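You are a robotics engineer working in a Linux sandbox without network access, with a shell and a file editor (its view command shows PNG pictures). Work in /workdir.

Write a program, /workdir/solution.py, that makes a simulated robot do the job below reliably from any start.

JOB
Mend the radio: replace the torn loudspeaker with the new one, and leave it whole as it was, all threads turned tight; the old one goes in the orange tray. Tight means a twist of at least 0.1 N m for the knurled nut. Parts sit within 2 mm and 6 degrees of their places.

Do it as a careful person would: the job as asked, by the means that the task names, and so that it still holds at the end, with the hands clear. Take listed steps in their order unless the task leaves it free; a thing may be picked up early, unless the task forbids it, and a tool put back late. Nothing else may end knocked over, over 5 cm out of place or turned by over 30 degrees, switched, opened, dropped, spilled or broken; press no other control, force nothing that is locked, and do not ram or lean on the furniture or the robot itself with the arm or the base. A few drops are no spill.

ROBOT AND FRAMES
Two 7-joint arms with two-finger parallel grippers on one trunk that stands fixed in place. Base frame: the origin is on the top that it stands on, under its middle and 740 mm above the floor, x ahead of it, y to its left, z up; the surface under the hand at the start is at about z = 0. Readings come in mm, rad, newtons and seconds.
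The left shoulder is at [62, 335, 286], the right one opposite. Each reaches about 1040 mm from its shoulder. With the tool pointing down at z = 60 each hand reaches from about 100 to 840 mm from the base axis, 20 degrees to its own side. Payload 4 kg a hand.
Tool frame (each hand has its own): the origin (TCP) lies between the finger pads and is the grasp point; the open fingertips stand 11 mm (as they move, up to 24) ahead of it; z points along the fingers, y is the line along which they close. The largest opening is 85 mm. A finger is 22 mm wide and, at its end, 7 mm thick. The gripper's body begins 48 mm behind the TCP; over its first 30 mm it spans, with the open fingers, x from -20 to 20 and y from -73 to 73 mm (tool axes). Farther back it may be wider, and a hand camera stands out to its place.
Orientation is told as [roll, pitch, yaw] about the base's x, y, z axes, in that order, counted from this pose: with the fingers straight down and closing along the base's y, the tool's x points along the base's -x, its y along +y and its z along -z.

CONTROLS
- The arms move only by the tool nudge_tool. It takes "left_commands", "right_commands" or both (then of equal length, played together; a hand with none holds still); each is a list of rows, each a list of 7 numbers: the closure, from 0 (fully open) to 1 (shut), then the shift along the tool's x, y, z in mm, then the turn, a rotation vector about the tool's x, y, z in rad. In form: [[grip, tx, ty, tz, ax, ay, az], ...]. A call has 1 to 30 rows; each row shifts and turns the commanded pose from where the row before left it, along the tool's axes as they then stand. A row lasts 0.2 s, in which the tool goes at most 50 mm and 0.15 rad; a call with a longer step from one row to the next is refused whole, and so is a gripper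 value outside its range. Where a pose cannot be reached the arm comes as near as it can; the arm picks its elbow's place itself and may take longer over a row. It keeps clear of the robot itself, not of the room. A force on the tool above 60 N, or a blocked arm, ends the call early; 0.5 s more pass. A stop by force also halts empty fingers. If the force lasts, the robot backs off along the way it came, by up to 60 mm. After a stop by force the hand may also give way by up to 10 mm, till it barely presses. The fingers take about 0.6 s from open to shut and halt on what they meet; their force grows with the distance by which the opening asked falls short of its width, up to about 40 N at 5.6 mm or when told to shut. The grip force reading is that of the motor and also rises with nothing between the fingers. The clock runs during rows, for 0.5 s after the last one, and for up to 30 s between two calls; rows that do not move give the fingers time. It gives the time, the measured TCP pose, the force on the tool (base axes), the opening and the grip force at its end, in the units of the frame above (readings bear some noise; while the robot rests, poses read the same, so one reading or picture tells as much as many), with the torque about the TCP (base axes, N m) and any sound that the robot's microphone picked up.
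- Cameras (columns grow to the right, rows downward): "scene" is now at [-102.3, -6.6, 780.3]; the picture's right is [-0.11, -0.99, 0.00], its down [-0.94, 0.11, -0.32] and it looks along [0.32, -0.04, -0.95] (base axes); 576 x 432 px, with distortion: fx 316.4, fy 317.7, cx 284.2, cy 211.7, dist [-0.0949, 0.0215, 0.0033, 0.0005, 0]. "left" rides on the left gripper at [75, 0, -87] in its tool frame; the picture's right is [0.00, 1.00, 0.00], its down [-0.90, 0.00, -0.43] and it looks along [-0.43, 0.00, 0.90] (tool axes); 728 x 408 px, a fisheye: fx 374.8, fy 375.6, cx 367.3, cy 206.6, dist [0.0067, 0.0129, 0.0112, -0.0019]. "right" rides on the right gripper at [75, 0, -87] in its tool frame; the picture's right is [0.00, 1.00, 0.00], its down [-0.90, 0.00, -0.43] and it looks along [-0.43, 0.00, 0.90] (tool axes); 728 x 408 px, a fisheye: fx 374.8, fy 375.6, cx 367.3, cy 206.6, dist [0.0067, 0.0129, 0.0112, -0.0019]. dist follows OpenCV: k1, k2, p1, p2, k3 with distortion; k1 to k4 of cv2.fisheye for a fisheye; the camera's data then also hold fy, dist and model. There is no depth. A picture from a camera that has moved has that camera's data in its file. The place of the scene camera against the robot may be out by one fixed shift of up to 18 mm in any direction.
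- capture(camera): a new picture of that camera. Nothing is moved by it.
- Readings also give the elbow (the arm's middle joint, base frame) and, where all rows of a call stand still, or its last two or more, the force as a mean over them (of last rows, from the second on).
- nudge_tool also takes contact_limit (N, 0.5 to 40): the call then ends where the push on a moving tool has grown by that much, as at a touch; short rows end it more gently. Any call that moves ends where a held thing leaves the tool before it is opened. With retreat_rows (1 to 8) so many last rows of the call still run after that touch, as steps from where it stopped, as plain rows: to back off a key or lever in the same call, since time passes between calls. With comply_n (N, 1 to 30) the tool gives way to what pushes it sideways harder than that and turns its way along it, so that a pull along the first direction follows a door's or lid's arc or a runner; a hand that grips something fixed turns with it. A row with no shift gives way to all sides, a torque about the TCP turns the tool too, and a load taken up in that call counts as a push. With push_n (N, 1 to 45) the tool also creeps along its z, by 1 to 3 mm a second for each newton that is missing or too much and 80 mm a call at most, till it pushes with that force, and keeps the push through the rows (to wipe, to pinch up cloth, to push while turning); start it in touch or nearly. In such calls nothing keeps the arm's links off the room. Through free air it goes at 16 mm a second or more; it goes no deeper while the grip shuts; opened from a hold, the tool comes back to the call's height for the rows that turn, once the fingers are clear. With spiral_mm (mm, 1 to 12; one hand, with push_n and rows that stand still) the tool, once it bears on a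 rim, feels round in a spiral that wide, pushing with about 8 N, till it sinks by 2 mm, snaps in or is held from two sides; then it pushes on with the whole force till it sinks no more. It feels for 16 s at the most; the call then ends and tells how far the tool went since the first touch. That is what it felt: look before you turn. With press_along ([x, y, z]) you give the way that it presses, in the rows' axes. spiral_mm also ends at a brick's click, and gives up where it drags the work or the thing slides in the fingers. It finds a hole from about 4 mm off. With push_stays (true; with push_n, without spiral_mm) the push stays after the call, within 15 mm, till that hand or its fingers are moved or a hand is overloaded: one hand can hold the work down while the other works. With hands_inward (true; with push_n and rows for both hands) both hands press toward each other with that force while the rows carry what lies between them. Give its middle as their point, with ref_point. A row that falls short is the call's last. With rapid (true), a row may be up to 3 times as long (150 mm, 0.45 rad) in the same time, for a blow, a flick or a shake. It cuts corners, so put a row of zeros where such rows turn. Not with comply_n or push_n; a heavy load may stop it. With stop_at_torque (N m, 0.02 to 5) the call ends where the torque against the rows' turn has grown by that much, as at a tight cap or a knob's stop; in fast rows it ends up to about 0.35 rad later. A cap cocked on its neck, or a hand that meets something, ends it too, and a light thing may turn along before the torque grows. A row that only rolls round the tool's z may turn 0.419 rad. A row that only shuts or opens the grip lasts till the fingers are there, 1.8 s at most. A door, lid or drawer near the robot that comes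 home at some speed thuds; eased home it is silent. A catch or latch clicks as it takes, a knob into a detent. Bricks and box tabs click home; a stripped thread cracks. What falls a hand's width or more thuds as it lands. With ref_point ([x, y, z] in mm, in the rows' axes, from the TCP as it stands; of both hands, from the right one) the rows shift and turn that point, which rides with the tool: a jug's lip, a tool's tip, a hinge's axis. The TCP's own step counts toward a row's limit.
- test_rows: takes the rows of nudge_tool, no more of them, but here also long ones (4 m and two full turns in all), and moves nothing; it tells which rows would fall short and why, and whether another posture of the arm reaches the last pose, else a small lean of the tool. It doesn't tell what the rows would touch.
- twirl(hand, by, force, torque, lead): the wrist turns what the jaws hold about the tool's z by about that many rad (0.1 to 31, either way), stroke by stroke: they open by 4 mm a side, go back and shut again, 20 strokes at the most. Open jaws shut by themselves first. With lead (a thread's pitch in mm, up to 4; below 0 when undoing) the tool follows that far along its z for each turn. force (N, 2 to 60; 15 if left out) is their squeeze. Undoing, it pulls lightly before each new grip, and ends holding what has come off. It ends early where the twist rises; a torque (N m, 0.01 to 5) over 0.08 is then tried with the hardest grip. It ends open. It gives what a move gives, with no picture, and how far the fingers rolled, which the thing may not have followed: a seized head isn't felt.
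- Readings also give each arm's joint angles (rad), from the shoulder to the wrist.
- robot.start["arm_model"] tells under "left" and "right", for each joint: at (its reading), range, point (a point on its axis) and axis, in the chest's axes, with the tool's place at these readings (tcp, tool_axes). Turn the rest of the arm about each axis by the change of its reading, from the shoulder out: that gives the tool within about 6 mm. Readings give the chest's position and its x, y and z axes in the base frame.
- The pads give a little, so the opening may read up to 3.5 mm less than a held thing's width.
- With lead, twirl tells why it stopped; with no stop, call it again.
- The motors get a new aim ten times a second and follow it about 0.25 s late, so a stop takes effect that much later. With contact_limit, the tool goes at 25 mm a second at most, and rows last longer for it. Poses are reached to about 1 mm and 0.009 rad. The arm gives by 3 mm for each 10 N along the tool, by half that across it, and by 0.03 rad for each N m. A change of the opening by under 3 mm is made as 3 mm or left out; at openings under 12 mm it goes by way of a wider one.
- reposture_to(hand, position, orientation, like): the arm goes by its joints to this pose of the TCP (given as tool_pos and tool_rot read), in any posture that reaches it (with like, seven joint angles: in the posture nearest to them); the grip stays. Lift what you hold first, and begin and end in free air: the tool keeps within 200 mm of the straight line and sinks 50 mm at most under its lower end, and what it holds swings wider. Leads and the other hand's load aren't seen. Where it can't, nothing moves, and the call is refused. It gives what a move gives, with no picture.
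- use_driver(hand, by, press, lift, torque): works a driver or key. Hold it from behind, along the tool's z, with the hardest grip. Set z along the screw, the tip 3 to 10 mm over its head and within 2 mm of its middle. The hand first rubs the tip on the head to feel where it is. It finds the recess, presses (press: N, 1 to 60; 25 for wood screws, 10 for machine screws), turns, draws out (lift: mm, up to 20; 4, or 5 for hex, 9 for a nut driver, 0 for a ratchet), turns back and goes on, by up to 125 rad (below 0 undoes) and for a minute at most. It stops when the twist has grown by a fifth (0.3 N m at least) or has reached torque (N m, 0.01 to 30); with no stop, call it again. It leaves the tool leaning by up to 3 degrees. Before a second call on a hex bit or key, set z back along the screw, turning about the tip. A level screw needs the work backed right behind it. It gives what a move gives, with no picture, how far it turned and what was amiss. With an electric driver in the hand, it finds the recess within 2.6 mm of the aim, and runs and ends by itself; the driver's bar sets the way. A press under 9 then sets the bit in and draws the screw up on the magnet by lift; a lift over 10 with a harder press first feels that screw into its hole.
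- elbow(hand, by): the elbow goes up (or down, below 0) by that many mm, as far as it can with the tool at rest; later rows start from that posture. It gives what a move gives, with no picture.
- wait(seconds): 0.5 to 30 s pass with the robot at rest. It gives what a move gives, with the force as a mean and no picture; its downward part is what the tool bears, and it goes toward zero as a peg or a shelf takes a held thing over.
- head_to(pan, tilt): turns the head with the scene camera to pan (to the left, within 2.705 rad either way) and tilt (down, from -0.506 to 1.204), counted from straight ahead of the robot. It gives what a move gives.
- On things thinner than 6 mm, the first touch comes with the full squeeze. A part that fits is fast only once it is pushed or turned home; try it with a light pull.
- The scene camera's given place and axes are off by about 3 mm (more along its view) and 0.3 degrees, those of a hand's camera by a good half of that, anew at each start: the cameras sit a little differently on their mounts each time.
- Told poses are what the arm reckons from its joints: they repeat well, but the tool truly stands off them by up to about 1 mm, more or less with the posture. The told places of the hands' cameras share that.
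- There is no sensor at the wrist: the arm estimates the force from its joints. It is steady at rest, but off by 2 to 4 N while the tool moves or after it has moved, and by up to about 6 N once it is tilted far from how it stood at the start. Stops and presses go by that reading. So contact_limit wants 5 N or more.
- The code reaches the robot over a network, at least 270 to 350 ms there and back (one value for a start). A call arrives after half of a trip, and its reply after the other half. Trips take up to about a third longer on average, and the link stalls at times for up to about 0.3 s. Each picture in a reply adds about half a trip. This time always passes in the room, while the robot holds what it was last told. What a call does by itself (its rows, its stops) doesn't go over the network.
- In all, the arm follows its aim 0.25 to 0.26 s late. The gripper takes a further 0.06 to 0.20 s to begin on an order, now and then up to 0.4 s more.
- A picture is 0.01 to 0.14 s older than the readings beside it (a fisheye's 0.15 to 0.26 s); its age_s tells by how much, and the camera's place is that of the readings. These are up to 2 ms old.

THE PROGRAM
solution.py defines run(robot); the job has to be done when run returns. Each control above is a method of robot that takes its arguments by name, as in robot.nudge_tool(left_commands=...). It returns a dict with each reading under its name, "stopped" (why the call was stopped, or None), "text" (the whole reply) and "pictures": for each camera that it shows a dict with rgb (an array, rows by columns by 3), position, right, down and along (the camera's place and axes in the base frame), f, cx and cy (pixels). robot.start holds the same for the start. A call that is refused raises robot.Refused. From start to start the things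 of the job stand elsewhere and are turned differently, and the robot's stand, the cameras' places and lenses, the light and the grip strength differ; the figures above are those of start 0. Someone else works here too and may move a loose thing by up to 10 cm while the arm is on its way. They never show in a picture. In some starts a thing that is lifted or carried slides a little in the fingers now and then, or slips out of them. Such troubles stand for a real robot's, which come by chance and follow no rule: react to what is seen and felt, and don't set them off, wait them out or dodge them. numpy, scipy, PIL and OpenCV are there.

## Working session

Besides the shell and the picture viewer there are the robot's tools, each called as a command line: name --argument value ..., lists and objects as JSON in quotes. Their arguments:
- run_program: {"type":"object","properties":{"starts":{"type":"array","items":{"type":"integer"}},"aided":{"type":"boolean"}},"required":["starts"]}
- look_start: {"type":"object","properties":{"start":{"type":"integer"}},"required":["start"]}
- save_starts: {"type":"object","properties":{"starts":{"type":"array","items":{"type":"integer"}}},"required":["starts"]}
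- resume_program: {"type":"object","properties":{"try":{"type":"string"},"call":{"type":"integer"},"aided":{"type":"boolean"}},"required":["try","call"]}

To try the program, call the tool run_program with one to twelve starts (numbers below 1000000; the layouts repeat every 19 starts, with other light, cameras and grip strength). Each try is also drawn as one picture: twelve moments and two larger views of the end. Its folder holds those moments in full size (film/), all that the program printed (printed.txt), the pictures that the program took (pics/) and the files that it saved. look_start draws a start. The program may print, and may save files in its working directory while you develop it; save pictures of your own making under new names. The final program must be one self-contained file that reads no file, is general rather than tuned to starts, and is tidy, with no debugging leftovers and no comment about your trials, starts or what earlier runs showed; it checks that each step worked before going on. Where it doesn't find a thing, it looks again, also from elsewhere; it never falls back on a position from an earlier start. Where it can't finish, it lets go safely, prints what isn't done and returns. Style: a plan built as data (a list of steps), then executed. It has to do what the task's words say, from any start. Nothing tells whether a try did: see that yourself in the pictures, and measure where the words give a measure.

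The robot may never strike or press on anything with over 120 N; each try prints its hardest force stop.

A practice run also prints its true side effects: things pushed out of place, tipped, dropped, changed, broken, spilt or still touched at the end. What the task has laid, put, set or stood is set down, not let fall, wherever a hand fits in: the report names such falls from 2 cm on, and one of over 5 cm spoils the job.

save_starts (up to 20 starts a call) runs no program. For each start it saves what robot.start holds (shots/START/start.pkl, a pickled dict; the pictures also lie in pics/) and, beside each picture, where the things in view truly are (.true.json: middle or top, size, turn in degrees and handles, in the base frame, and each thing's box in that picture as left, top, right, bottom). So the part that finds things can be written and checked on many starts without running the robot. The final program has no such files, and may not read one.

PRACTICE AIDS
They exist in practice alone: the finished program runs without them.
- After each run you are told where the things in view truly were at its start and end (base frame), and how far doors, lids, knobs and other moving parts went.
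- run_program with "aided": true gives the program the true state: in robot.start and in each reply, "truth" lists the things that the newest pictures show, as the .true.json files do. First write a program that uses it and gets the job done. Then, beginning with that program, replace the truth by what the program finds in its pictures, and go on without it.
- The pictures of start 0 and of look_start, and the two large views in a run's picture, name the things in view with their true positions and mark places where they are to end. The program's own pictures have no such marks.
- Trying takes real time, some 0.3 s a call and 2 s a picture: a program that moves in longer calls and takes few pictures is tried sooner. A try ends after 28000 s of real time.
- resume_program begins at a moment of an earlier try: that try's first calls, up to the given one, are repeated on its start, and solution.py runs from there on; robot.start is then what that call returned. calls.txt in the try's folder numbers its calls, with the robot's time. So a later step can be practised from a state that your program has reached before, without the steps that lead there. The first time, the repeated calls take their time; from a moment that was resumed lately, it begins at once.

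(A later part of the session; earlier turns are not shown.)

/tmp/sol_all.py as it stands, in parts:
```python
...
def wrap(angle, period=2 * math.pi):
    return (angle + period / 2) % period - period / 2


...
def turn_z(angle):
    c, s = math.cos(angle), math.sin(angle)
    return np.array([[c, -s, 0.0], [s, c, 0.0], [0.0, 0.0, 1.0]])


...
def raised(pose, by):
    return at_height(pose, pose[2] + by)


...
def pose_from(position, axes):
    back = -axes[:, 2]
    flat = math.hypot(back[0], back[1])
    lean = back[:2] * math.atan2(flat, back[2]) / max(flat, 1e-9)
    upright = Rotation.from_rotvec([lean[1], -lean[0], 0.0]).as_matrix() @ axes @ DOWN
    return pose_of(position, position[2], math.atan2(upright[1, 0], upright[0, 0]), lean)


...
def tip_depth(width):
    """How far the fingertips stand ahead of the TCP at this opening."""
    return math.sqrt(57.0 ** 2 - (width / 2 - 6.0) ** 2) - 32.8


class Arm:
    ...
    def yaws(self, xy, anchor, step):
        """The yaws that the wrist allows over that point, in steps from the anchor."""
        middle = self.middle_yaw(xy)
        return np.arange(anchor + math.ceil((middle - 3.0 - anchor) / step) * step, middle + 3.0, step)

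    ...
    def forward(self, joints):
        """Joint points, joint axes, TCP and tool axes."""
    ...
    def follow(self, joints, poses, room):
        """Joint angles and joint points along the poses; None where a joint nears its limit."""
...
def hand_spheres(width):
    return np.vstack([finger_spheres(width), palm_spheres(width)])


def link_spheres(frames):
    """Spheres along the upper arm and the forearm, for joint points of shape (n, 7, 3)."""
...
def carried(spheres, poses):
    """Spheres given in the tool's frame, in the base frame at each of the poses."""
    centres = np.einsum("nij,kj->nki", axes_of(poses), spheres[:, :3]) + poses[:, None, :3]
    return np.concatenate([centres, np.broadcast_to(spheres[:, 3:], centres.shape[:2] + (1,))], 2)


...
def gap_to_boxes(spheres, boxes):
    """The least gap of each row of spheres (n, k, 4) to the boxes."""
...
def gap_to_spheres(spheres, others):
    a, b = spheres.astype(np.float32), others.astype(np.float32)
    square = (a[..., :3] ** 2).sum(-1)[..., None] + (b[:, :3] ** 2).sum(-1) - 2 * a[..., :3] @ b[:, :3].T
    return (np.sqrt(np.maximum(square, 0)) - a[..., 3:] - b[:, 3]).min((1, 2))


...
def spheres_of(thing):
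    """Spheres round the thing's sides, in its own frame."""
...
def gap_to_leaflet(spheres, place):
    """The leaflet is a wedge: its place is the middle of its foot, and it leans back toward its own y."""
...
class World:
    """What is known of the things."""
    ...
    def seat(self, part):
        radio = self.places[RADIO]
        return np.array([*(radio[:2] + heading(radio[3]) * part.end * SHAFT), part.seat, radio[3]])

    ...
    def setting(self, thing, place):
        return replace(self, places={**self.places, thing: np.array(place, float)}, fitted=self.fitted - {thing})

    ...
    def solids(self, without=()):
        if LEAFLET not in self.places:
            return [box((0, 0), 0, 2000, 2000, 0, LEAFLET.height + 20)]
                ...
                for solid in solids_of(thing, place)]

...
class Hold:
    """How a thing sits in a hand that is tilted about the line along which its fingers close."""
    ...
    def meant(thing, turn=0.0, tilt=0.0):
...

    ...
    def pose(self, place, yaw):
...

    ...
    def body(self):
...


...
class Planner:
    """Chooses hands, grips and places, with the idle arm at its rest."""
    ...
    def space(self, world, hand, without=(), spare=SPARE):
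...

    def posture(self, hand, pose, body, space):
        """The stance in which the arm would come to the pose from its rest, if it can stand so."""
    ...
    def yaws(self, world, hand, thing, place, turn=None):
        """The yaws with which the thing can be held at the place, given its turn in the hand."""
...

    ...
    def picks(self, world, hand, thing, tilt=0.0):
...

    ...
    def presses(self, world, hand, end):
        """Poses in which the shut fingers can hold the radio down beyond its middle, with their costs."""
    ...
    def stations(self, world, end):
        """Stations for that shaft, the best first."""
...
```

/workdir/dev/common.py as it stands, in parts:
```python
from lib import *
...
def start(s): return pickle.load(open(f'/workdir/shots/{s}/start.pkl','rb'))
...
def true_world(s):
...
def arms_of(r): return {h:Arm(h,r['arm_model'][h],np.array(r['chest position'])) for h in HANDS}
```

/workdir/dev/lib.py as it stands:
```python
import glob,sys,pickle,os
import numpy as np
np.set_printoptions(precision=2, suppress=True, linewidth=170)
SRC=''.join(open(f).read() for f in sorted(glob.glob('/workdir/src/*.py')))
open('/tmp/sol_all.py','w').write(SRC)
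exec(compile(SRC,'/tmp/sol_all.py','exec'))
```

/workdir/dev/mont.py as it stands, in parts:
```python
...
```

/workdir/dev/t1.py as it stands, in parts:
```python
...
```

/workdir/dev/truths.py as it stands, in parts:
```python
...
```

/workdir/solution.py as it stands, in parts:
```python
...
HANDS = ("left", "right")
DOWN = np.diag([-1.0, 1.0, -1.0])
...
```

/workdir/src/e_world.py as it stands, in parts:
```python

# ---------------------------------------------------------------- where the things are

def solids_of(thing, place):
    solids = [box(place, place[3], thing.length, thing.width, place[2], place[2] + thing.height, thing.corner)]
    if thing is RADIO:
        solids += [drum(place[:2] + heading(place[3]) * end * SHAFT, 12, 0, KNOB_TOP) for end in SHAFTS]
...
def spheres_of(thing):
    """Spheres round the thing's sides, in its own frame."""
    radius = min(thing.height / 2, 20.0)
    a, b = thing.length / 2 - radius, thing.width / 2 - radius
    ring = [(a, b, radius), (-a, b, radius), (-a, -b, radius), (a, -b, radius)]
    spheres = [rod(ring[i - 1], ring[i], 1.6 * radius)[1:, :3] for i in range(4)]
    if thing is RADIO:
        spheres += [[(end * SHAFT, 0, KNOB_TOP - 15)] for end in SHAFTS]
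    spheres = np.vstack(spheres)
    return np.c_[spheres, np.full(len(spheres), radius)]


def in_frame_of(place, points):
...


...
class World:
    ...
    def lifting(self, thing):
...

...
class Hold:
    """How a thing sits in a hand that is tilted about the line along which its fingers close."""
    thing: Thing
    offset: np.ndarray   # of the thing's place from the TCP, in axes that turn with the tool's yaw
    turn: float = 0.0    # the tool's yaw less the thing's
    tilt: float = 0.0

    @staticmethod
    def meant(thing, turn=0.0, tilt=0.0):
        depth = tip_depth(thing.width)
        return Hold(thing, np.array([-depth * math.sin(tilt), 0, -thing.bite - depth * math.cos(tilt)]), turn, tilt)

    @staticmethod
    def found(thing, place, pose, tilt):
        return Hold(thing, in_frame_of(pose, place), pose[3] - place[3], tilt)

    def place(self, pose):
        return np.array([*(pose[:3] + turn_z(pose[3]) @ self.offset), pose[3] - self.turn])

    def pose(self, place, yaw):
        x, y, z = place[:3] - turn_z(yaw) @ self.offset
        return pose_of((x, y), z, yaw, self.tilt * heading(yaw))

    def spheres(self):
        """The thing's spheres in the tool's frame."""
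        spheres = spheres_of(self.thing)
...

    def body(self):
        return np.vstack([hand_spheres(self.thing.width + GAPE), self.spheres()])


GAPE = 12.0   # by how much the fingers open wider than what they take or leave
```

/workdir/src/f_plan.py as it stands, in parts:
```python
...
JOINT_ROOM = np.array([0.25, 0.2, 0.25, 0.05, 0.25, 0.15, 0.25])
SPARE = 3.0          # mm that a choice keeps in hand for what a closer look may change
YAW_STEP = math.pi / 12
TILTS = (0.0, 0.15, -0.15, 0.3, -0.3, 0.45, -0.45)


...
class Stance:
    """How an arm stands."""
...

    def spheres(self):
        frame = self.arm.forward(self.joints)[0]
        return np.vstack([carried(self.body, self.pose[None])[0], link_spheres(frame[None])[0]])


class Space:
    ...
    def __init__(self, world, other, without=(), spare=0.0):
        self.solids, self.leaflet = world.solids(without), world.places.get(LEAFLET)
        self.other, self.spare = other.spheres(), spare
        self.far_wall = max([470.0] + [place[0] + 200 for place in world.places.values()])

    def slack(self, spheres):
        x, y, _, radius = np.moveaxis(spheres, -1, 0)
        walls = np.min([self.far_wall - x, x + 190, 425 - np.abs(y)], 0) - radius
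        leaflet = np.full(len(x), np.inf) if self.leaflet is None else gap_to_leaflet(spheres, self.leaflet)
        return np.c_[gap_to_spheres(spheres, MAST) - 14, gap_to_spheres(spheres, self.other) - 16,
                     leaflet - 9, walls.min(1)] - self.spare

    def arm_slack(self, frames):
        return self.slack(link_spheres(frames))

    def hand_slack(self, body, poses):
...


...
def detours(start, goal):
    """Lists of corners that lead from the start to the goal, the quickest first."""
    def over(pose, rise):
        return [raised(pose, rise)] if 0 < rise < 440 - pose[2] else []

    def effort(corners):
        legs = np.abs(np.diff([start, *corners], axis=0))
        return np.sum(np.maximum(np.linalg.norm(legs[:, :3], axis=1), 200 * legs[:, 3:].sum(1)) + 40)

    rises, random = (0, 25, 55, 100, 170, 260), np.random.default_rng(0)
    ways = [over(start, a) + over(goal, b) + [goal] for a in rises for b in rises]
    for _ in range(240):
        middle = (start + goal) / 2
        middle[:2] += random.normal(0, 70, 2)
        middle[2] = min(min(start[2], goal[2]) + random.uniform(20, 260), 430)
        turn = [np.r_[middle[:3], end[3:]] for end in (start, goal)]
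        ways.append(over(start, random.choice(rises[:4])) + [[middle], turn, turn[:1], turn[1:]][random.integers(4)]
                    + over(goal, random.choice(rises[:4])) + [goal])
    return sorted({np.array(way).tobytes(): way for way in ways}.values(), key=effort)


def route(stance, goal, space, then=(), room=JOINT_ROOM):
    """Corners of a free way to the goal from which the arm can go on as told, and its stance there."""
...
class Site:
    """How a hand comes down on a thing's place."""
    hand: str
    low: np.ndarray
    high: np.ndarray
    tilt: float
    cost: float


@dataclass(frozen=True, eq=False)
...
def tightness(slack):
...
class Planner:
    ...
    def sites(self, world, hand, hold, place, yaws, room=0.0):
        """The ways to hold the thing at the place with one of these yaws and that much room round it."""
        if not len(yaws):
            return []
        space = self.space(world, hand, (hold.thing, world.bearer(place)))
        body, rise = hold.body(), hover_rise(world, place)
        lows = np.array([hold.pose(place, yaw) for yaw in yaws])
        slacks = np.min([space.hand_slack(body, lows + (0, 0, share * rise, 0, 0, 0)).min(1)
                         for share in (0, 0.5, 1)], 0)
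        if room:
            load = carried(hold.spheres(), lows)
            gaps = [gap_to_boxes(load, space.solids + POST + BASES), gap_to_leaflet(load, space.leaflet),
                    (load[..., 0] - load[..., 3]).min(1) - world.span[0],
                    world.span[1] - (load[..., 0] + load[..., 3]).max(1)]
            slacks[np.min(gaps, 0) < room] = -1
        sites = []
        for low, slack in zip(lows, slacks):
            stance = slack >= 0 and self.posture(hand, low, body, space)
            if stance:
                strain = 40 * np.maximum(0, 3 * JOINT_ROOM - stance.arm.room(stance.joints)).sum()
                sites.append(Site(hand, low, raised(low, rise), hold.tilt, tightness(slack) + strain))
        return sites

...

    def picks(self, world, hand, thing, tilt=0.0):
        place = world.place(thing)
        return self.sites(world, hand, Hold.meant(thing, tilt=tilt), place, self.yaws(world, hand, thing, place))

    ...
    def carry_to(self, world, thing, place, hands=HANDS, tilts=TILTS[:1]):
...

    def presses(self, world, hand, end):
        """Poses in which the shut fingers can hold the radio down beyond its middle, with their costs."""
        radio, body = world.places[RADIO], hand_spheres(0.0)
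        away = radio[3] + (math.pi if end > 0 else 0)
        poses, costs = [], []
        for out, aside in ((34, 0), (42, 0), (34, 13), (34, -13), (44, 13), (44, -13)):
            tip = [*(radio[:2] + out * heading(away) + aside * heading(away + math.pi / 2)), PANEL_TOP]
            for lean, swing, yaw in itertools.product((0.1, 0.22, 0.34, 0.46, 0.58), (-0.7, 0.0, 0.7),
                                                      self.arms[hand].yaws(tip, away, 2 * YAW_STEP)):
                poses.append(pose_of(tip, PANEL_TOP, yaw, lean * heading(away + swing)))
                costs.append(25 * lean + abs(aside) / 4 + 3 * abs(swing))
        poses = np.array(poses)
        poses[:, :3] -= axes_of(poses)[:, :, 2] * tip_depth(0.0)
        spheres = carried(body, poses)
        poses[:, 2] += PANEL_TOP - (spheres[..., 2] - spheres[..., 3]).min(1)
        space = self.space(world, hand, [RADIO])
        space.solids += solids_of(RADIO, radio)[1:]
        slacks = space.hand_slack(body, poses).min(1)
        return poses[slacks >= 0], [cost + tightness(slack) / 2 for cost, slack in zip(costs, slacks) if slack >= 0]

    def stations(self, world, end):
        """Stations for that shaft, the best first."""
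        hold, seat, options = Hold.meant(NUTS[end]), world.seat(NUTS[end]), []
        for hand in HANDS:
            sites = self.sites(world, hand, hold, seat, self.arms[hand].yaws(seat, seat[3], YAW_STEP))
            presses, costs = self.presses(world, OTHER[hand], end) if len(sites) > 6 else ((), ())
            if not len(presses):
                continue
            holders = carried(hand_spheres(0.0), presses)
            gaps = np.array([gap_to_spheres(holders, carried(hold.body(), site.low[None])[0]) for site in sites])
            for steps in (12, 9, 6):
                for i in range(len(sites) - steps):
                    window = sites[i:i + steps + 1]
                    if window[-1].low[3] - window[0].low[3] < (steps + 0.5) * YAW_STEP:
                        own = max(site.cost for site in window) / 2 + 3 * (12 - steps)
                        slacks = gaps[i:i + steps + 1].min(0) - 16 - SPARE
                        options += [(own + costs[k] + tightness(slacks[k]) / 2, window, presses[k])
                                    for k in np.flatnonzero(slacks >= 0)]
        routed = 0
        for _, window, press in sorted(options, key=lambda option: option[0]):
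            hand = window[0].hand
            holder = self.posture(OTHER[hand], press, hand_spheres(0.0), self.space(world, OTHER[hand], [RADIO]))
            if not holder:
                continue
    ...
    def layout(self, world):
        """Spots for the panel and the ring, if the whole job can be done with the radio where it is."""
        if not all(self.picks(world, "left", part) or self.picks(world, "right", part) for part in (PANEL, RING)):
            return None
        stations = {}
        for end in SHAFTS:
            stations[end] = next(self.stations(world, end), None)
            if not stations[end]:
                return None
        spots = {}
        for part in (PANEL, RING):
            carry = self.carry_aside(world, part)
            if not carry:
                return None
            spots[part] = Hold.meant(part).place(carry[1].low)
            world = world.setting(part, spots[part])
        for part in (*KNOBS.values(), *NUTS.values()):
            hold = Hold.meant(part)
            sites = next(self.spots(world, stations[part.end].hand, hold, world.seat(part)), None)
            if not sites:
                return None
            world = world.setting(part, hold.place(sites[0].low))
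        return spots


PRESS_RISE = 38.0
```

```bash
cd /workdir/dev; cat > t3.py <<'EOF'
from common import *
D=np.degrees
s=0; w=true_world(s); P=Planner(arms_of(start(s)))
for end,h in ((-1,'left'),(1,'right'),(-1,'right')):
    hold=Hold.meant(NUTS[end]); seat=w.seat(NUTS[end])
    sites=P.sites(w,h,hold,seat,P.arms[h].yaws(seat,seat[3],YAW_STEP)); pr,co=P.presses(w,OTHER[h],end)
    holders=carried(hand_spheres(0.),pr); gaps=np.array([gap_to_spheres(holders,carried(hold.body(),x.low[None])[0]) for x in sites])
    print(end,h,'yaws',D([x.low[3] for x in sites]).round()); print('  cost',np.round([x.cost for x in sites]))
    le=np.linalg.norm(pr[:,4:],axis=1).round(2)
    ok=np.array([bool(P.posture(OTHER[h],p,hand_spheres(0.),P.space(w,OTHER[h],[RADIO]))) for p in pr])
    for l in np.unique(le):
        m=(le==l)&ok
        if m.any(): print('  ',l,m.sum(),gaps[:,m].max(1).round())
st=next(P.stations(w,-1)); print(st)
H=P.posture(OTHER[st.hand],st.press,hand_spheres(0.),P.space(w,OTHER[st.hand],[RADIO])); print(H.joints,H.arm.forward(H.joints)[0])
EOF
python3 t3.py
```

```text
-1 left yaws [-57. -42. -27. -12.   3.  18.  33.  48.  63.  78.  93. 108. 123. 138. 153. 168. 183. 198. 213. 228.]
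  cost [12.  1.  0.  0.  0.  0.  0.  0.  0.  0.  0.  0.  0.  0.  0.  0.  0.  0.  0. 11.]
   0.1 82 [ 22.  19.  16.  12.   7.  12.  13.   8.  -1.  -6. -19.  -6.  -1.   8.  11.  12.   7.  12.  16.  18.]
   0.22 18 [ 28.  27.  28.  22.  17.  16.  14.  24.  17.   7. -11. -10.  -3.  11.  17.  22.  16.  14.  14.  24.]
   0.34 7 [33. 37. 39. 34. 25. 21. 24. 32. 29. 16.  0. -1. -3. 15. 31. 34. 25. 21. 24. 32.]
   0.46 4 [42. 45. 51. 44. 38. 32. 34. 37. 38. 26. 14.  9.  5. 11. 29. 44. 38. 32. 34. 37.]
1 right yaws [-237. -222. -207. -192. -177. -162. -147. -132. -117. -102.  -87.  -72.  -57.  -42.  -27.  -12.    3.   18.   33.   48.]
  cost [15.  4.  0.  0.  0.  0.  0.  0.  0.  0.  0.  0.  0.  0.  0.  0.  0.  0.  1. 12.]
   0.1 86 [ 22.  19.  16.  12.   8.  12.  13.   8.  -1.  -6. -19.  -6.  -1.   8.  11.  12.   8.  12.  16.  19.]
   0.22 32 [ 28.  27.  27.  22.  17.  22.  17.  24.  13.   7. -11.   7.  17.  24.  17.  22.  17.  22.  28.  27.]
   0.34 8 [41. 32. 24. 21. 25. 34. 31. 15. -3. -1.  0. 16. 29. 32. 24. 21. 25. 34. 39. 37.]
   0.46 4 [46. 37. 34. 32. 38. 44. 29. 11.  5.  9. 14. 26. 38. 37. 34. 32. 38. 44. 51. 45.]
-1 right yaws [-237. -222. -207. -192. -177. -162. -147. -132. -117. -102.  -87.  -72.  -57.  -42.  -27.  -12.    3.   18.   33.   48.]
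  cost [16.  5.  0.  0.  0.  0.  0.  0.  0.  0.  0.  0.  0.  0.  0.  0.  0.  0.  0.  0.]
   0.1 90 [-1.  8. 13. 12.  8. 12. 18. 19. 22. 21. 17. 21. 22. 19. 18. 12.  8. 12. 13.  8.]
   0.22 34 [17. 24. 26. 22. 17. 22. 28. 28. 33. 31. 28. 31. 33. 28. 28. 22. 17. 22. 26. 24.]
   0.34 19 [29. 32. 31. 34. 26. 34. 39. 37. 41. 38. 40. 38. 41. 37. 39. 34. 26. 34. 31. 32.]
   0.46 12 [38. 42. 35. 44. 38. 44. 51. 46. 46. 52. 49. 52. 46. 46. 51. 44. 38. 44. 35. 42.]
   0.58 9 [48. 51. 44. 45. 46. 51. 59. 58. 55. 56. 59. 66. 57. 52. 53. 47. 46. 51. 42. 31.]
Station(hand='right', yaws=(np.float64(-2.5656340004316665), np.float64(0.5759586531581231)), press=array([218.71, -67.83,  61.08,  -0.47,   0.4 ,  -0.42]))
[ 0.75  1.1  -0.7   1.27  0.36  1.48  2.18] [[  60.1   329.9   157.4 ]
 [  63.81  333.77  285.7 ]
 [ 204.84  209.96  380.98]
 [ 336.87   79.11  479.85]
 [ 333.99 -101.1   374.94]
 [ 334.79 -191.61  319.9 ]
 [ 271.91 -124.62  179.85]]
```

```bash
cd /workdir/dev; cat > t4.py <<'EOF'
from common import *
def P(p,rot): return pose_from(np.array(p,float),Rotation.from_euler('xyz',rot,degrees=True).as_matrix()@DOWN)
def gap(a,wa,b,wb):
    A=carried(hand_spheres(wa),a[None]); B=carried(hand_spheres(wb),b[None])[0]
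    d=np.linalg.norm(A[0][:,None,:3]-B[:,:3],axis=2)-A[0][:,3:]-B[:,3]; i,j=np.unravel_index(d.argmin(),d.shape)
    return round(d.min(),1),hand_spheres(wa)[i].round().tolist(),hand_spheres(wb)[j].round().tolist()
H=P([185.5,-69.7,60.2],[-1.7,-4.5,110.3])
for y in range(185,280,10): print('019',y,gap(P([185.1,44.5,62.6],[0,0,y]),28,H,0))
print('008',gap(P([190.1,45.1,74.2],[0,0,-105.2]),42,P([196.8,-51.7,62],[-2.4,-7.9,105.1]),0))
print('009',gap(P([198,-93,73.6],[0,0,110.3]),42,P([194.6,15.6,59.5],[0,0,-109.7]),0))
EOF
python3 t4.py; cd ..; grep -h "other arm" runs/*/printed.txt | cut -c1-260 | head -30
```

```text
019 185 (np.float64(4.4), [0.0, 48.0, -78.0, 20.0], [-36.0, 0.0, -92.0, 21.0])
019 195 (np.float64(9.2), [0.0, 48.0, -78.0, 20.0], [-36.0, 0.0, -92.0, 21.0])
019 205 (np.float64(15.8), [0.0, 48.0, -78.0, 20.0], [-36.0, 0.0, -92.0, 21.0])
019 215 (np.float64(23.4), [0.0, 48.0, -78.0, 20.0], [-36.0, 0.0, -92.0, 21.0])
019 225 (np.float64(22.2), [-36.0, 0.0, -92.0, 21.0], [-36.0, 0.0, -92.0, 21.0])
019 235 (np.float64(17.4), [-36.0, 0.0, -92.0, 21.0], [-36.0, 0.0, -92.0, 21.0])
019 245 (np.float64(13.7), [-36.0, 0.0, -92.0, 21.0], [-36.0, 0.0, -92.0, 21.0])
019 255 (np.float64(11.6), [-36.0, 0.0, -92.0, 21.0], [-36.0, 0.0, -92.0, 21.0])
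019 265 (np.float64(11.2), [-36.0, 0.0, -92.0, 21.0], [-36.0, 0.0, -92.0, 21.0])
019 275 (np.float64(12.6), [-36.0, 0.0, -92.0, 21.0], [-36.0, 0.0, -92.0, 21.0])
008 (np.float64(0.1), [-36.0, 0.0, -92.0, 21.0], [-36.0, 0.0, -92.0, 21.0])
009 (np.float64(1.4), [-36.0, 0.0, -92.0, 21.0], [-36.0, 0.0, -92.0, 21.0])
test left (230, -150, 300) 20 left hand would fall short: row 13, 14, 15, 16, 17, 18, 19, 20 (row 13: the arm would meet the other arm; short by 7.0 mm and 0.0 rad; no clear posture reaches the last pose from here; it does with the tool turned by [0.0, -0.524,
test right (0, 220, 40) 20 right hand would fall short: row 9, 10, 11, 12, 13, 14, 15, 16, 17, 18, 19, 20 (row 9: the arm would meet the other arm; short by 15.0 mm and 0.0 rad; no clear posture reaches the last pose from here; it does with the tool turned by 
test right (35, 232, 60) 20 right hand would fall short: row 9, 10, 11, 12, 13, 14, 15, 16, 17, 18, 19, 20 (row 9: the arm would meet the other arm; short by 23.0 mm and 0.0 rad; no clear posture reaches the last pose from here; it does with the tool turned by
test right (167, 300, 40) 20 right hand would fall short: row 8, 9, 10, 11, 12, 13, 14, 15, 16, 17, 18, 19, 20 (row 8: the arm would meet the other arm; short by 20.0 mm and 0.0 rad; another posture of the arm reaches the last pose)
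test right (200, 100, 150) 20 right hand would fall short: row 14, 15, 16, 17, 18, 19, 20 (row 14: the arm would meet the other arm; short by 15.0 mm and 0.0 rad; no clear posture reaches the last pose from here; it does with the tool turned by [0.524, 0.087, 
      ["stopped in row 4 (right hand): the force on the tool changed by as much as was asked (hand on the other arm); the commanded pose now lies on the row's line, as far along as the tool got"]
```

```bash
cd /workdir/dev; cat >> t4.py <<'EOF'
print('contact',gap(P([127.4,-55.8,45.1],[-2.12,2.01,179.5]),24.4,P([190.3,46.9,123.7],[0,0,179.9]),38.1))
print('contact',gap(P([127.6,-54.7,43.3],[-2.5,2.4,179.7]),24.4,P([190.3,46.9,123.7],[0,0,179.9]),38.1))
print('before',gap(P([125.4,-59.5,109.9],[0,0,179.8]),24.4,P([190.3,46.9,123.7],[0,0,179.9]),38.1))
for p in (P([127.4,-55.8,45.1],[-2.12,2.01,179.5]),): print('post',gap_to_boxes(carried(hand_spheres(24.4),p[None]),POST))
EOF
python3 t4.py | tail -4; cd ..; ls runs/009_start0/film; sed -n 1,200p runs/009_start0/calls.txt | cut -c1-120 | tail -14
```

```text
contact (np.float64(-10.6), [54.0, -29.0, -156.0, 24.0], [0.0, 50.0, -78.0, 20.0])
contact (np.float64(-10.5), [54.0, -29.0, -156.0, 24.0], [0.0, 50.0, -78.0, 20.0])
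before (np.float64(13.4), [54.0, -29.0, -156.0, 24.0], [0.0, 0.0, -140.0, 41.0])
post [16.87]
00_0s.png
01_7s.png
02_19s.png
03_26s.png
04_32s.png
05_46s.png
06_52s.png
07_63s.png
08_68s.png
09_74s.png
10_87s.png
11_87s.png
42 66.8 s nudge_tool
43 68.3 s nudge_tool
44 69.6 s nudge_tool
45 71.1 s nudge_tool
46 74.0 s nudge_tool
47 76.3 s nudge_tool
48 76.6 s capture
49 78.1 s nudge_tool
50 78.4 s capture
51 80.0 s nudge_tool
52 81.7 s nudge_tool
53 83.3 s nudge_tool
54 85.0 s nudge_tool
55 86.6 s nudge_tool
```

```bash
cd /workdir; python3 - <<'EOF'
s=open('src/f_plan.py').read()
s=s.replace('''    def spheres(self):
        frame = self.arm.forward(self.joints)[0]
        return np.vstack([carried(self.body, self.pose[None])[0], link_spheres(frame[None])[0]])
''','''    def spheres(self, link_margin=0.0):
        links = link_spheres(self.arm.forward(self.joints)[0][None])[0]
        return np.vstack([carried(self.body, self.pose[None])[0], links + (0, 0, 0, link_margin)])
''')
s=s.replace("other.spheres(), spare","other.spheres(LINK_MARGIN), spare")
s=s.replace("gap_to_spheres(spheres, self.other) - 16,","gap_to_spheres(spheres, self.other) - HAND_MARGIN,")
s=s.replace("        return self.slack(link_spheres(frames))\n","        return self.slack(link_spheres(frames)) - (0, LINK_MARGIN, 0, 0)\n")
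s=s.replace("YAW_STEP = math.pi / 12\n","HAND_MARGIN, LINK_MARGIN = 6.0, 10.0\nPRESS_RISE = 38.0\nYAW_STEP = math.pi / 12\n")
s=s.replace("\n\nPRESS_RISE = 38.0\n","\n",1) if s.endswith("\n\nPRESS_RISE = 38.0\n") and False else s[:s.rindex("\n\nPRESS_RISE = 38.0")]
s=s.replace("gaps[i:i + steps + 1].min(0) - 16 - SPARE","gaps[i:i + steps + 1].min(0) - HAND_MARGIN - SPARE")
s=s.replace("+ 3 * (12 - steps)","+ (12 - steps)")
s=s.replace('''        for hand in HANDS:
            sites = self.sites(world, hand, hold, seat, self.arms[hand].yaws(seat, seat[3], YAW_STEP))
''','''        for hand in (hand for hand in HANDS if SIDE[hand] * (seat[1] - world.places[RADIO][1]) > -15):
            sites = self.sites(world, hand, hold, seat, self.arms[hand].yaws(seat, seat[3], YAW_STEP))
''')
open('src/f_plan.py','w').write(s)
EOF
tail -3 src/f_plan.py; cd dev; python3 t1.py
```

```text
                return None
            world = world.setting(part, hold.place(sites[0].low))
        return spots
 0  | l [-27.  63.] lean 0.34 | r [-57.  33.] lean 0.34 t0.4 | lr lr lr | [ 190. -240.   90.] [  85.   90. -135.] t2.4
 1  | none | none t0.0 | - - - | NO t0.0
 2  | l [122. 212.] lean 0.22 | none t0.2 | - lr lr | NO t0.0
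 3  | none | none t0.3 | lr lr lr | NO t0.0
 4  | l [125. 215.] lean 0.34 | none t0.2 | - lr lr | NO t0.0
 5  | none | r [-58.  32.] lean 0.34 t0.2 | lr lr lr | NO t0.0
 6  | none | none t0.2 | r r r | NO t0.0
 7  | none | none t0.1 | - - - | NO t0.0
 8  | l [-45.  45.] lean 0.22 | r [-225. -135.] lean 0.22 t0.4 | lr lr lr | [ 40. 135. -60.] [  25. -120.  105.] t1.3
 9  | r [-54.  36.] lean 0.34 | none t0.2 | lr lr lr | NO t0.2
10  | none | none t0.0 | - lr lr | NO t0.0
11  | none | none t0.0 | - lr lr | NO t0.0
12  | none | r [-81.  54.] lean 0.34 t0.2 | r r r | NO t0.0
13  | l [128. 218.] lean 0.34 | r [-67.  23.] lean 0.34 t0.4 | lr lr lr | [ 85. 105. -60.] [220. 210. -90.] t1.1
14  | none | none t0.2 | r r r | NO t0.0
15  | none | none t0.0 | r r r | NO t0.0
16  | none | none t0.3 | lr lr lr | NO t0.0
17  | none | r [-224.  -89.] lean 0.34 t0.3 | lr lr lr | NO t0.0
18  | none | none t0.0 | - lr lr | NO t0.0
```

```bash
cd /workdir/dev; cat > t5.py <<'EOF'
from common import *
w0=true_world(0); P=Planner(arms_of(start(0)))
lx=float(sys.argv[1])
base=World({LEAFLET:np.array([lx,0,0,-math.pi/2])},w0.fitted,w0.span)
for yaw in map(int,sys.argv[2:]):
    print('yaw',yaw,'   y=',' '.join(f'{y:5d}' for y in range(-100,101,20)))
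    for x in range(130,251,20):
        line=f'   x={x}    '
        for y in range(-100,101,20):
            w=base.setting(RADIO,(x,y,0,math.radians(yaw)))
            sp=spheres_of(RADIO); sp=np.c_[sp[:,:3]@turn_z(math.radians(yaw)).T+(x,y,0),sp[:,3]]
            if gap_to_leaflet(sp[None],base.places[LEAFLET])[0]<5: line+='      '; continue
            c=''
            for end in SHAFTS:
                st=next(P.stations(w,end),None); c+=st.hand[0] if st else '-'
            c+='p' if any(P.picks(w,h,PANEL) for h in HANDS) else '-'
            line+=f'{c:>6s}'
        print(line,flush=True)
EOF
(python3 t5.py 280 -90 -70 -50 > /tmp/a.txt &  python3 t5.py 280 -110 -130 -30 > /tmp/b.txt; wait); cat /tmp/a.txt /tmp/b.txt
```

```text
yaw -90    y=  -100   -80   -60   -40   -20     0    20    40    60    80   100
   x=130       --p   --p   --p   ---   -r-   lr-   l--   ---   --p   --p   --p
   x=150       --p   --p   --p   ---   lr-   lr-   lr-   ---   --p   --p   --p
   x=170       --p   --p   l-p   lrp   lrp   lrp   lrp   lrp   -rp   --p   --p
   x=190       l-p   l-p   l-p   lrp   lrp   lrp   lrp   lrp   -rp   -rp   -rp
   x=210       l-p   l-p   lrp   lrp   lrp   lrp   lrp   lrp   lrp   -rp   -rp
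   x=230       l-p   lrp   lrp   lrp   lrp   lrp   lrp   lrp   lrp   lrp   -rp
   x=250       lr-   lr-   lr-   lr-   lr-   lr-   lr-   lr-   lr-   lr-   lr-
yaw -70    y=  -100   -80   -60   -40   -20     0    20    40    60    80   100
   x=130       ---   ---   ---   ---   ---   ---   l--   ---   ---   --p   --p
   x=150       ---   ---   ---   -r-   -r-   l--   lr-   ---   ---   --p   --p
   x=170       l-p   --p   --p   -rp   lrp   l-p   lrp   --p   --p   --p   --p
   x=190       l-p   l-p   lrp   lrp   lrp   lrp   lrp   l-p   --p   --p   --p
   x=210       l-p   lrp   lrp   lrp   lrp   lrp   lrp   l-p   --p   --p   --p
   x=230                                                                      
   x=250                                                                      
yaw -50    y=  -100   -80   -60   -40   -20     0    20    40    60    80   100
   x=130       ---   ---   ---   ---   ---   ---   ---   ---   ---   ---   --p
   x=150       ---   ---   -r-   -r-   -r-   ---   ---   ---   ---   --p   --p
   x=170       --p   -r-   -r-   -r-   -r-   l-p   lrp   lrp   --p   --p   --p
   x=190       lrp   -rp   -rp   -rp   lrp   lrp   lrp   lrp   -rp   --p   --p
   x=210                                                                      
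   x=230                                                                      
   x=250                                                                      
yaw -110    y=  -100   -80   -60   -40   -20     0    20    40    60    80   100
   x=130       --p   --p   ---   ---   -r-   ---   ---   ---   ---   ---   ---
   x=150       --p   --p   ---   ---   lr-   -r-   l--   l--   ---   ---   ---
   x=170       --p   --p   --p   --p   lrp   -rp   lrp   l-p   --p   --p   -rp
   x=190       --p   --p   --p   -rp   lrp   lrp   lrp   lrp   lrp   -rp   -rp
   x=210       --p   --p   --p   -rp   lrp   lrp   lrp   lrp   lrp   lrp   -rp
   x=230                                                                      
   x=250                                                                      
yaw -130    y=  -100   -80   -60   -40   -20     0    20    40    60    80   100
   x=130       --p   ---   ---   ---   ---   ---   ---   ---   ---   ---   ---
   x=150       --p   --p   ---   ---   ---   ---   l--   l--   l--   ---   ---
   x=170       --p   --p   --p   lrp   lrp   -rp   l--   l--   l--   l--   --p
   x=190       --p   --p   l-p   lrp   lrp   lrp   lrp   l-p   l-p   l-p   lrp
   x=210                                                                      
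   x=230                                                                      
   x=250                                                                      
yaw -30    y=  -100   -80   -60   -40   -20     0    20    40    60    80   100
   x=130       ---   -r-   ---   ---   ---   ---   ---   ---   ---   ---   --p
   x=150       -r-   -r-   -r-   ---   ---   ---   ---   --p   --p   -rp   -rp
   x=170       -rp   -r-   -r-   -r-   -r-   -r-   -r-   lrp   -rp   -rp   -rp
   x=190       -r-   -r-   -r-   -r-   -r-   -r-   lr-   lr-   -r-   -r-   -r-
   x=210                                                                      
   x=230                                                                      
   x=250                                                                      
```

```bash
cd /workdir; cat >> src/f_plan.py <<'EOF'

    def benches(self, world):
        """Free places for the radio, its own first and then those that lie best between the two arms."""
        home = world.places[RADIO]
        yield home
        places = np.array([(x, y, 0, home[3] + wrap(yaw - home[3], math.pi)) for x in np.arange(150.0, 300, 8)
                           for y in np.arange(-96.0, 97, 12) for yaw in math.pi / 2 + np.arange(-4, 5) * 0.2])
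        hold = Hold.meant(RADIO)
        spheres = carried(hold.spheres(), np.array([hold.pose(place, place[3]) for place in places]))
        gaps = np.minimum(gap_to_boxes(spheres, world.solids([RADIO])),
                          np.min([gap_to_leaflet(spheres, world.places[LEAFLET]) - 12,
                                  world.span[1] - 25 - spheres[..., 0].max(1)], 0))
        costs = (np.hypot(places[:, 0] - 215, places[:, 1]) + 60 * np.abs(wrap(places[:, 3] - math.pi / 2, math.pi))
                 + 3 * np.maximum(0, 22 - gaps))
        yield from places[[i for i in np.argsort(costs) if gaps[i] > 8][:150]]

    def bench(self, world):
        """Where to work on the radio, and the spots for its large parts."""
        for place in self.benches(world):
            there = world.setting(RADIO, place)
            spots = self.layout(there)
            if spots and (place is world.places[RADIO] or self.carry_to(world, RADIO, place)):
                return place, spots
        return None
EOF
cat > dev/t6.py <<'EOF'
from common import *
D=np.degrees
def f(v): return str((v*(1,1,1,57.3)).round()[[0,1,3]].astype(int))
for s in map(int,sys.argv[1:]):
    w=true_world(s); P=Planner(arms_of(start(s))); t0=time.process_time()
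    b=P.bench(w); line=f'{s:2d} {f(w.places[RADIO])} -> '
    if b:
        line+=f(b[0])+' '+' '.join(f(v) for v in b[1].values()); w2=w.setting(RADIO,b[0])
        for end in SHAFTS:
            st=next(P.stations(w2,end)); line+=f' | {st.hand[0]} {D(st.yaws).round()} {np.linalg.norm(st.press[4:]):.2f}'
    else: line+='NONE'+f' picks {[len(P.picks(w,h,RADIO)) for h in HANDS]}'
    print(line,f't{time.process_time()-t0:.0f}',flush=True)
EOF
cd dev; (python3 t6.py 0 1 2 3 4 5 6 7 8 9 > /tmp/a.txt &  python3 t6.py 10 11 12 13 14 15 16 17 18 > /tmp/b.txt; wait); cat /tmp/a.txt /tmp/b.txt
```

```text
 0 [195 -25 -87] -> [195 -25 -87] [ 190 -240   90] [  85   90 -135] | l [-27.  63.] 0.34 | r [-57.  33.] 0.34 t3
 1 [103  25 -85] -> NONE picks [0, 0] t149
 2 [ 140   35 -118] -> NONE picks [0, 0] t108
 3 [157  90 -75] -> [222  72 -90] [115  75 -75] [  40 -105  120] | l [135. 225.] 0.22 | r [-60.  30.] 0.34 t2
 4 [ 160   61 -130] -> NONE picks [0, 0] t227
 5 [193  72 -88] -> [206   0 -90] [130 135 -90] [220 210 -90] | l [-30.  60.] 0.34 | r [-60.  30.] 0.34 t2
 6 [162 120 -93] -> [214   0 -90] [145 165 -15] [220 240 -90] | l [135. 225.] 0.22 | r [-60.  30.] 0.34 t2
 7 [107 -19  81] -> NONE picks [0, 0] t5
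 8 [180 -14 -75] -> [180 -14 -75] [ 40 135 -60] [  25 -120  105] | l [-45.  45.] 0.22 | r [-225. -135.] 0.22 t2
 9 [233  89  96] -> [214   0  90] [232 210 -90] [127 -75   0] | r [-60.  30.] 0.34 | l [-30.  60.] 0.34 t3
10 [ 140   70 -111] -> NONE picks [0, 0] t106
11 [ 149   77 -125] -> NONE picks [0, 0] t147
12 [ 189  172 -111] -> [214  60 -90] [115 105 -75] [220 225 -90] | l [135. 225.] 0.22 | r [-60.  30.] 0.34 t2
13 [206  46 -97] -> [206  46 -97] [ 85 105 -60] [220 210 -90] | l [128. 218.] 0.34 | r [-67.  23.] 0.34 t1
14 [169 136 -84] -> [222   0 -90] [ 130  105 -105] [ 190 -195   90] | l [135. 225.] 0.22 | r [-225. -135.] 0.22 t2
15 [ 43 162 -84] -> [254 -96 -90] [  85  150 -105] [160 -90 150] | l [-30.  60.] 0.34 | r [-240. -150.] 0.22 t2
16 [178 -55  64] -> [214   0  90] [204 195 -45] [ 264 -165  -90] | r [-60.  30.] 0.34 | l [-30.  60.] 0.34 t3
17 [185  80 -29] -> [222   0 -90] [ 250 -210   90] [ 130   60 -180] | l [135. 225.] 0.22 | r [-225. -135.] 0.22 t2
18 [147  66  68] -> NONE picks [0, 0] t186
```

```bash
cd /workdir; python3 - <<'EOF'
s=open('src/e_world.py').read()
s=s.replace('''    spheres = [rod(ring[i - 1], ring[i], 1.6 * radius)[1:, :3] for i in range(4)]
    if thing is RADIO:
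        spheres += [[(end * SHAFT, 0, KNOB_TOP - 15)] for end in SHAFTS]
    spheres = np.vstack(spheres)
    return np.c_[spheres, np.full(len(spheres), radius)]
''','''    centres = np.vstack([rod(ring[i - 1], ring[i], 1.6 * radius)[1:, :3] for i in range(4)])
    knobs = [(end * SHAFT, 0, KNOB_TOP - 10, 14) for end in SHAFTS if thing is RADIO]
    return np.vstack([np.c_[centres, np.full(len(centres), radius)], *knobs])
''')
i=s.index("    @staticmethod\n    def meant"); j=s.index("    def place(self, pose):")
s=s[:i]+'''    @staticmethod
    def meant(thing, tilt=0.0, shift=0.0):
        """The hold with that tilt, and with the thing's middle that far along the pads."""
        depth = tip_depth(thing.width)
        return Hold(thing, np.array([shift - depth * math.sin(tilt), 0, -thing.bite - depth * math.cos(tilt)]), 0, tilt)

    def seen(self, place, pose):
        """The hold as it is when the thing stands at that place with the tool at that pose."""
        return replace(self, offset=in_frame_of(pose, place), turn=pose[3] - place[3])

'''+s[j:]
s=s.replace('''GAPE = 12.0   # by how much the fingers open wider than what they take or leave
''','''def holds_for(thing):
    """The ways to hold the thing, the plainest first."""
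    tilts = (0.0, 0.15, -0.15, 0.3, -0.3, 0.45, -0.45) if thing in (RADIO, NEW_SPEAKER) else (0.0,)
    shifts = (0, 20, -20, 40, -40, 60, -60, 75, -75) if thing is RADIO else (0,)
    styles = sorted(itertools.product(tilts, shifts), key=lambda style: 100 * abs(style[0]) + abs(style[1]))
    return [Hold.meant(thing, *style) for style in styles]
''')
s=s.replace('''# ---------------------------------------------------------------- where the things are
''','''# ---------------------------------------------------------------- where the things are

GAPE = 12.0   # by how much the fingers open wider than what they take or leave

''')
s=s.replace('''    def body(self):
        return np.vstack([hand_spheres(self.thing.width + GAPE), self.spheres()])
''','''    def empty(self):
        return hand_spheres(self.thing.width + GAPE)

    def body(self):
        return np.vstack([self.empty(), self.spheres()])
''')
open('src/e_world.py','w').write(s)

s=open('src/f_plan.py').read()
s=s.replace("TILTS = (0.0, 0.15, -0.15, 0.3, -0.3, 0.45, -0.45)\n","")
s=s.replace("middle[2] = min(min(start[2], goal[2]) + random.uniform(20, 260), 430)","middle[2] = np.clip(min(start[2], goal[2]) + random.uniform(-90, 260), min(start[2], goal[2]), 430)")
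s=s.replace('''    hand: str
    low: np.ndarray
    high: np.ndarray
    tilt: float
    cost: float
''','''    hand: str
    hold: Hold
    low: np.ndarray
    high: np.ndarray     # where the empty hand comes and goes
    lifted: np.ndarray   # where the loaded hand comes and goes
    cost: float
''')
s=s.replace('''        slacks = np.min([space.hand_slack(body, lows + (0, 0, share * rise, 0, 0, 0)).min(1)
                         for share in (0, 0.5, 1)], 0)
''','''        lift = 5.0 if hold.thing is RADIO else rise
        slacks = np.min([space.hand_slack(body if up <= lift else hold.empty(), lows + (0, 0, up, 0, 0, 0)).min(1)
                         for up in {0, lift, rise / 2, rise}], 0)
''')
s=s.replace("sites.append(Site(hand, low, raised(low, rise), hold.tilt, tightness(slack) + strain))","sites.append(Site(hand, hold, low, raised(low, rise), raised(low, lift), tightness(slack) + strain))")
i=s.index("    def picks(self"); j=s.index("    def presses(self")
s=s[:i]+'''    def picks(self, world, hand, hold):
        place = world.place(hold.thing)
        sites = self.sites(world, hand, hold, place, self.yaws(world, hand, hold.thing, place))
        return [replace(site, hold=replace(hold, turn=site.low[3] - place[3])) for site in sites]

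    def delivery(self, world, stance, sites, spare=SPARE):
        """The best of the sites to which the loaded hand can go from the stance."""
        space, room = self.space(world, stance.arm.hand, spare=spare), JOINT_ROOM * (1 if spare else 0.6)
        sites = sorted(sites, key=lambda site: site.cost + 3 * abs(site.low[3] - stance.pose[3]))
        return next((site for site in sites[:6] if route(stance, site.lifted, space, [site.low], room)), None)

    def carry(self, world, holds, targets, hands=HANDS):
        """Sites for taking a thing and for leaving it; targets(hand, hold) gives the choice of the latter."""
        for hold in holds:
            options = []
            for hand in hands:
                drops = None
                for pick in self.picks(world, hand, hold):
                    if drops is None or hold.thing.keyed:
                        drops = targets(hand, pick.hold)
                    if drops:
                        ways = [drop.cost + 3 * abs(drop.low[3] - pick.low[3])
                                + math.dist(drop.low[:2], pick.low[:2]) / 20 for drop in drops]
                        options.append((pick.cost + min(ways), pick, drops))
            for _, pick, drops in sorted(options, key=lambda option: option[0])[:6]:
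                empty = replace(self.rests[pick.hand], body=hold.empty())
                way = route(empty, pick.high, self.space(world, pick.hand), [pick.low])
                if way:
                    joints = way[1].arm.follow(way[1].joints, [pick.lifted] * 2, -np.inf)[0][-1]
                    loaded = Stance(way[1].arm, pick.lifted, joints, hold.body())
                    drop = self.delivery(world.lifting(hold.thing), loaded, drops)
                    if drop:
                        return pick, drop
        return None

    def carry_to(self, world, holds, place, hands=HANDS):
        lifted = world.lifting(holds[0].thing)
        return self.carry(world, holds, lambda hand, hold: self.drops(lifted, hand, hold, place), hands)

    def carry_aside(self, world, holds):
        near = world.place(holds[0].thing)
        return self.carry(world, holds, lambda hand, hold: next(self.spots(world, hand, hold, near), []))

'''+s[j:]
s=s.replace('''        if not all(self.picks(world, "left", part) or self.picks(world, "right", part) for part in (PANEL, RING)):
''','''        if not any(self.picks(world, hand, Hold.meant(PANEL)) for hand in HANDS):
''')
s=s.replace("carry = self.carry_aside(world, part)","carry = self.carry_aside(world, holds_for(part))")
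s=s.replace("world.span[1] - 25 - spheres[..., 0].max(1)], 0))","world.span[1] + 8 - (spheres[..., 0] + spheres[..., 3]).max(1)], 0))")
s=s.replace('''            there = world.setting(RADIO, place)
            spots = self.layout(there)
            if spots and (place is world.places[RADIO] or self.carry_to(world, RADIO, place)):
''','''            spots = self.layout(world.setting(RADIO, place))
            if spots and (place is world.places[RADIO] or self.carry_to(world, holds_for(RADIO), place)):
''')
open('src/f_plan.py','w').write(s)
s=open('dev/t6.py').read()
s=s.replace("        for end in SHAFTS:","        c=P.carry_to(w,holds_for(RADIO),b[0]); line+=f' grip {c[0].hand[0]} {c[0].hold.tilt} {c[0].hold.offset[0]:.0f}' if c else ''\n        for end in SHAFTS:").replace("+f' picks {[len(P.picks(w,h,RADIO)) for h in HANDS]}'","")
open('dev/t6.py','w').write(s)
EOF
cd dev; (timeout 500 python3 t6.py 1 2 3 4 5 6 7 9 > /tmp/a.txt &  timeout 500 python3 t6.py 10 11 12 14 15 16 17 18 > /tmp/b.txt; wait); cat /tmp/a.txt /tmp/b.txt; python3 mont.py /tmp/m.png 2 1.0 ../shots/7/pics/000_scene.png ../shots/15/pics/000_scene.png
```

```text
 1 [103  25 -85] -> [190   0 -90] [ 70 120 -60] [175 165 -90] grip r -0.3 46 | l [-30.  60.] 0.34 | r [-60.  30.] 0.34 t2
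 2 [ 140   35 -118] -> NONE t122
 3 [157  90 -75] -> [222  72 -90] [115  75 -75] [  40 -105  120] grip r 0.0 0 | l [135. 225.] 0.22 | r [-60.  30.] 0.34 t2
 4 [ 160   61 -130] -> [214   0 -90] [ 235 -210   90] [115 -75 165] grip r 0.0 0 | l [-30.  60.] 0.34 | r [-60.  30.] 0.34 t2
 5 [193  72 -88] -> [206   0 -90] [130 135 -90] [220 210 -90] grip l 0.0 0 | l [-30.  60.] 0.34 | r [-60.  30.] 0.34 t2
 6 [162 120 -93] -> [214   0 -90] [145 165 -15] [220 240 -90] grip r 0.0 0 | l [135. 225.] 0.22 | r [-60.  30.] 0.34 t2
 7 [107 -19  81] -> [174   0  90] [  93 -135   90] [123 150 -90] grip l -0.3 46 | r [-60.  30.] 0.34 | l [-30.  60.] 0.34 t2
 9 [233  89  96] -> [214   0  90] [232 210 -90] [127 -75   0] grip l 0.0 0 | r [-60.  30.] 0.34 | l [-30.  60.] 0.34 t3
10 [ 140   70 -111] -> [206  24 -90] [100  90 -75] [205 180 -90] grip r 0.0 0 | l [-30.  60.] 0.34 | r [-60.  30.] 0.34 t2
11 [ 149   77 -125] -> NONE t171
12 [ 189  172 -111] -> [214  60 -90] [115 105 -75] [220 225 -90] grip r 0.0 0 | l [135. 225.] 0.22 | r [-60.  30.] 0.34 t2
14 [169 136 -84] -> [222   0 -90] [ 130  105 -105] [ 190 -195   90] grip r 0.0 0 | l [135. 225.] 0.22 | r [-225. -135.] 0.22 t2
15 [ 43 162 -84] -> [254 -96 -90] [  85  150 -105] [160 -90 150] grip r 0.0 0 | l [-30.  60.] 0.34 | r [-240. -150.] 0.22 t2
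16 [178 -55  64] -> [214   0  90] [204 195 -45] [ 264 -165  -90] grip l 0.0 0 | r [-60.  30.] 0.34 | l [-30.  60.] 0.34 t3
17 [185  80 -29] -> [222   0 -90] [ 250 -210   90] [ 130   60 -180] grip r 0.0 0 | l [135. 225.] 0.22 | r [-225. -135.] 0.22 t2
18 [147  66  68] -> [214   0  90] [128 120 -90] [128 -75   0] grip r 0.0 0 | r [-60.  30.] 0.34 | l [-30.  60.] 0.34 t2
```

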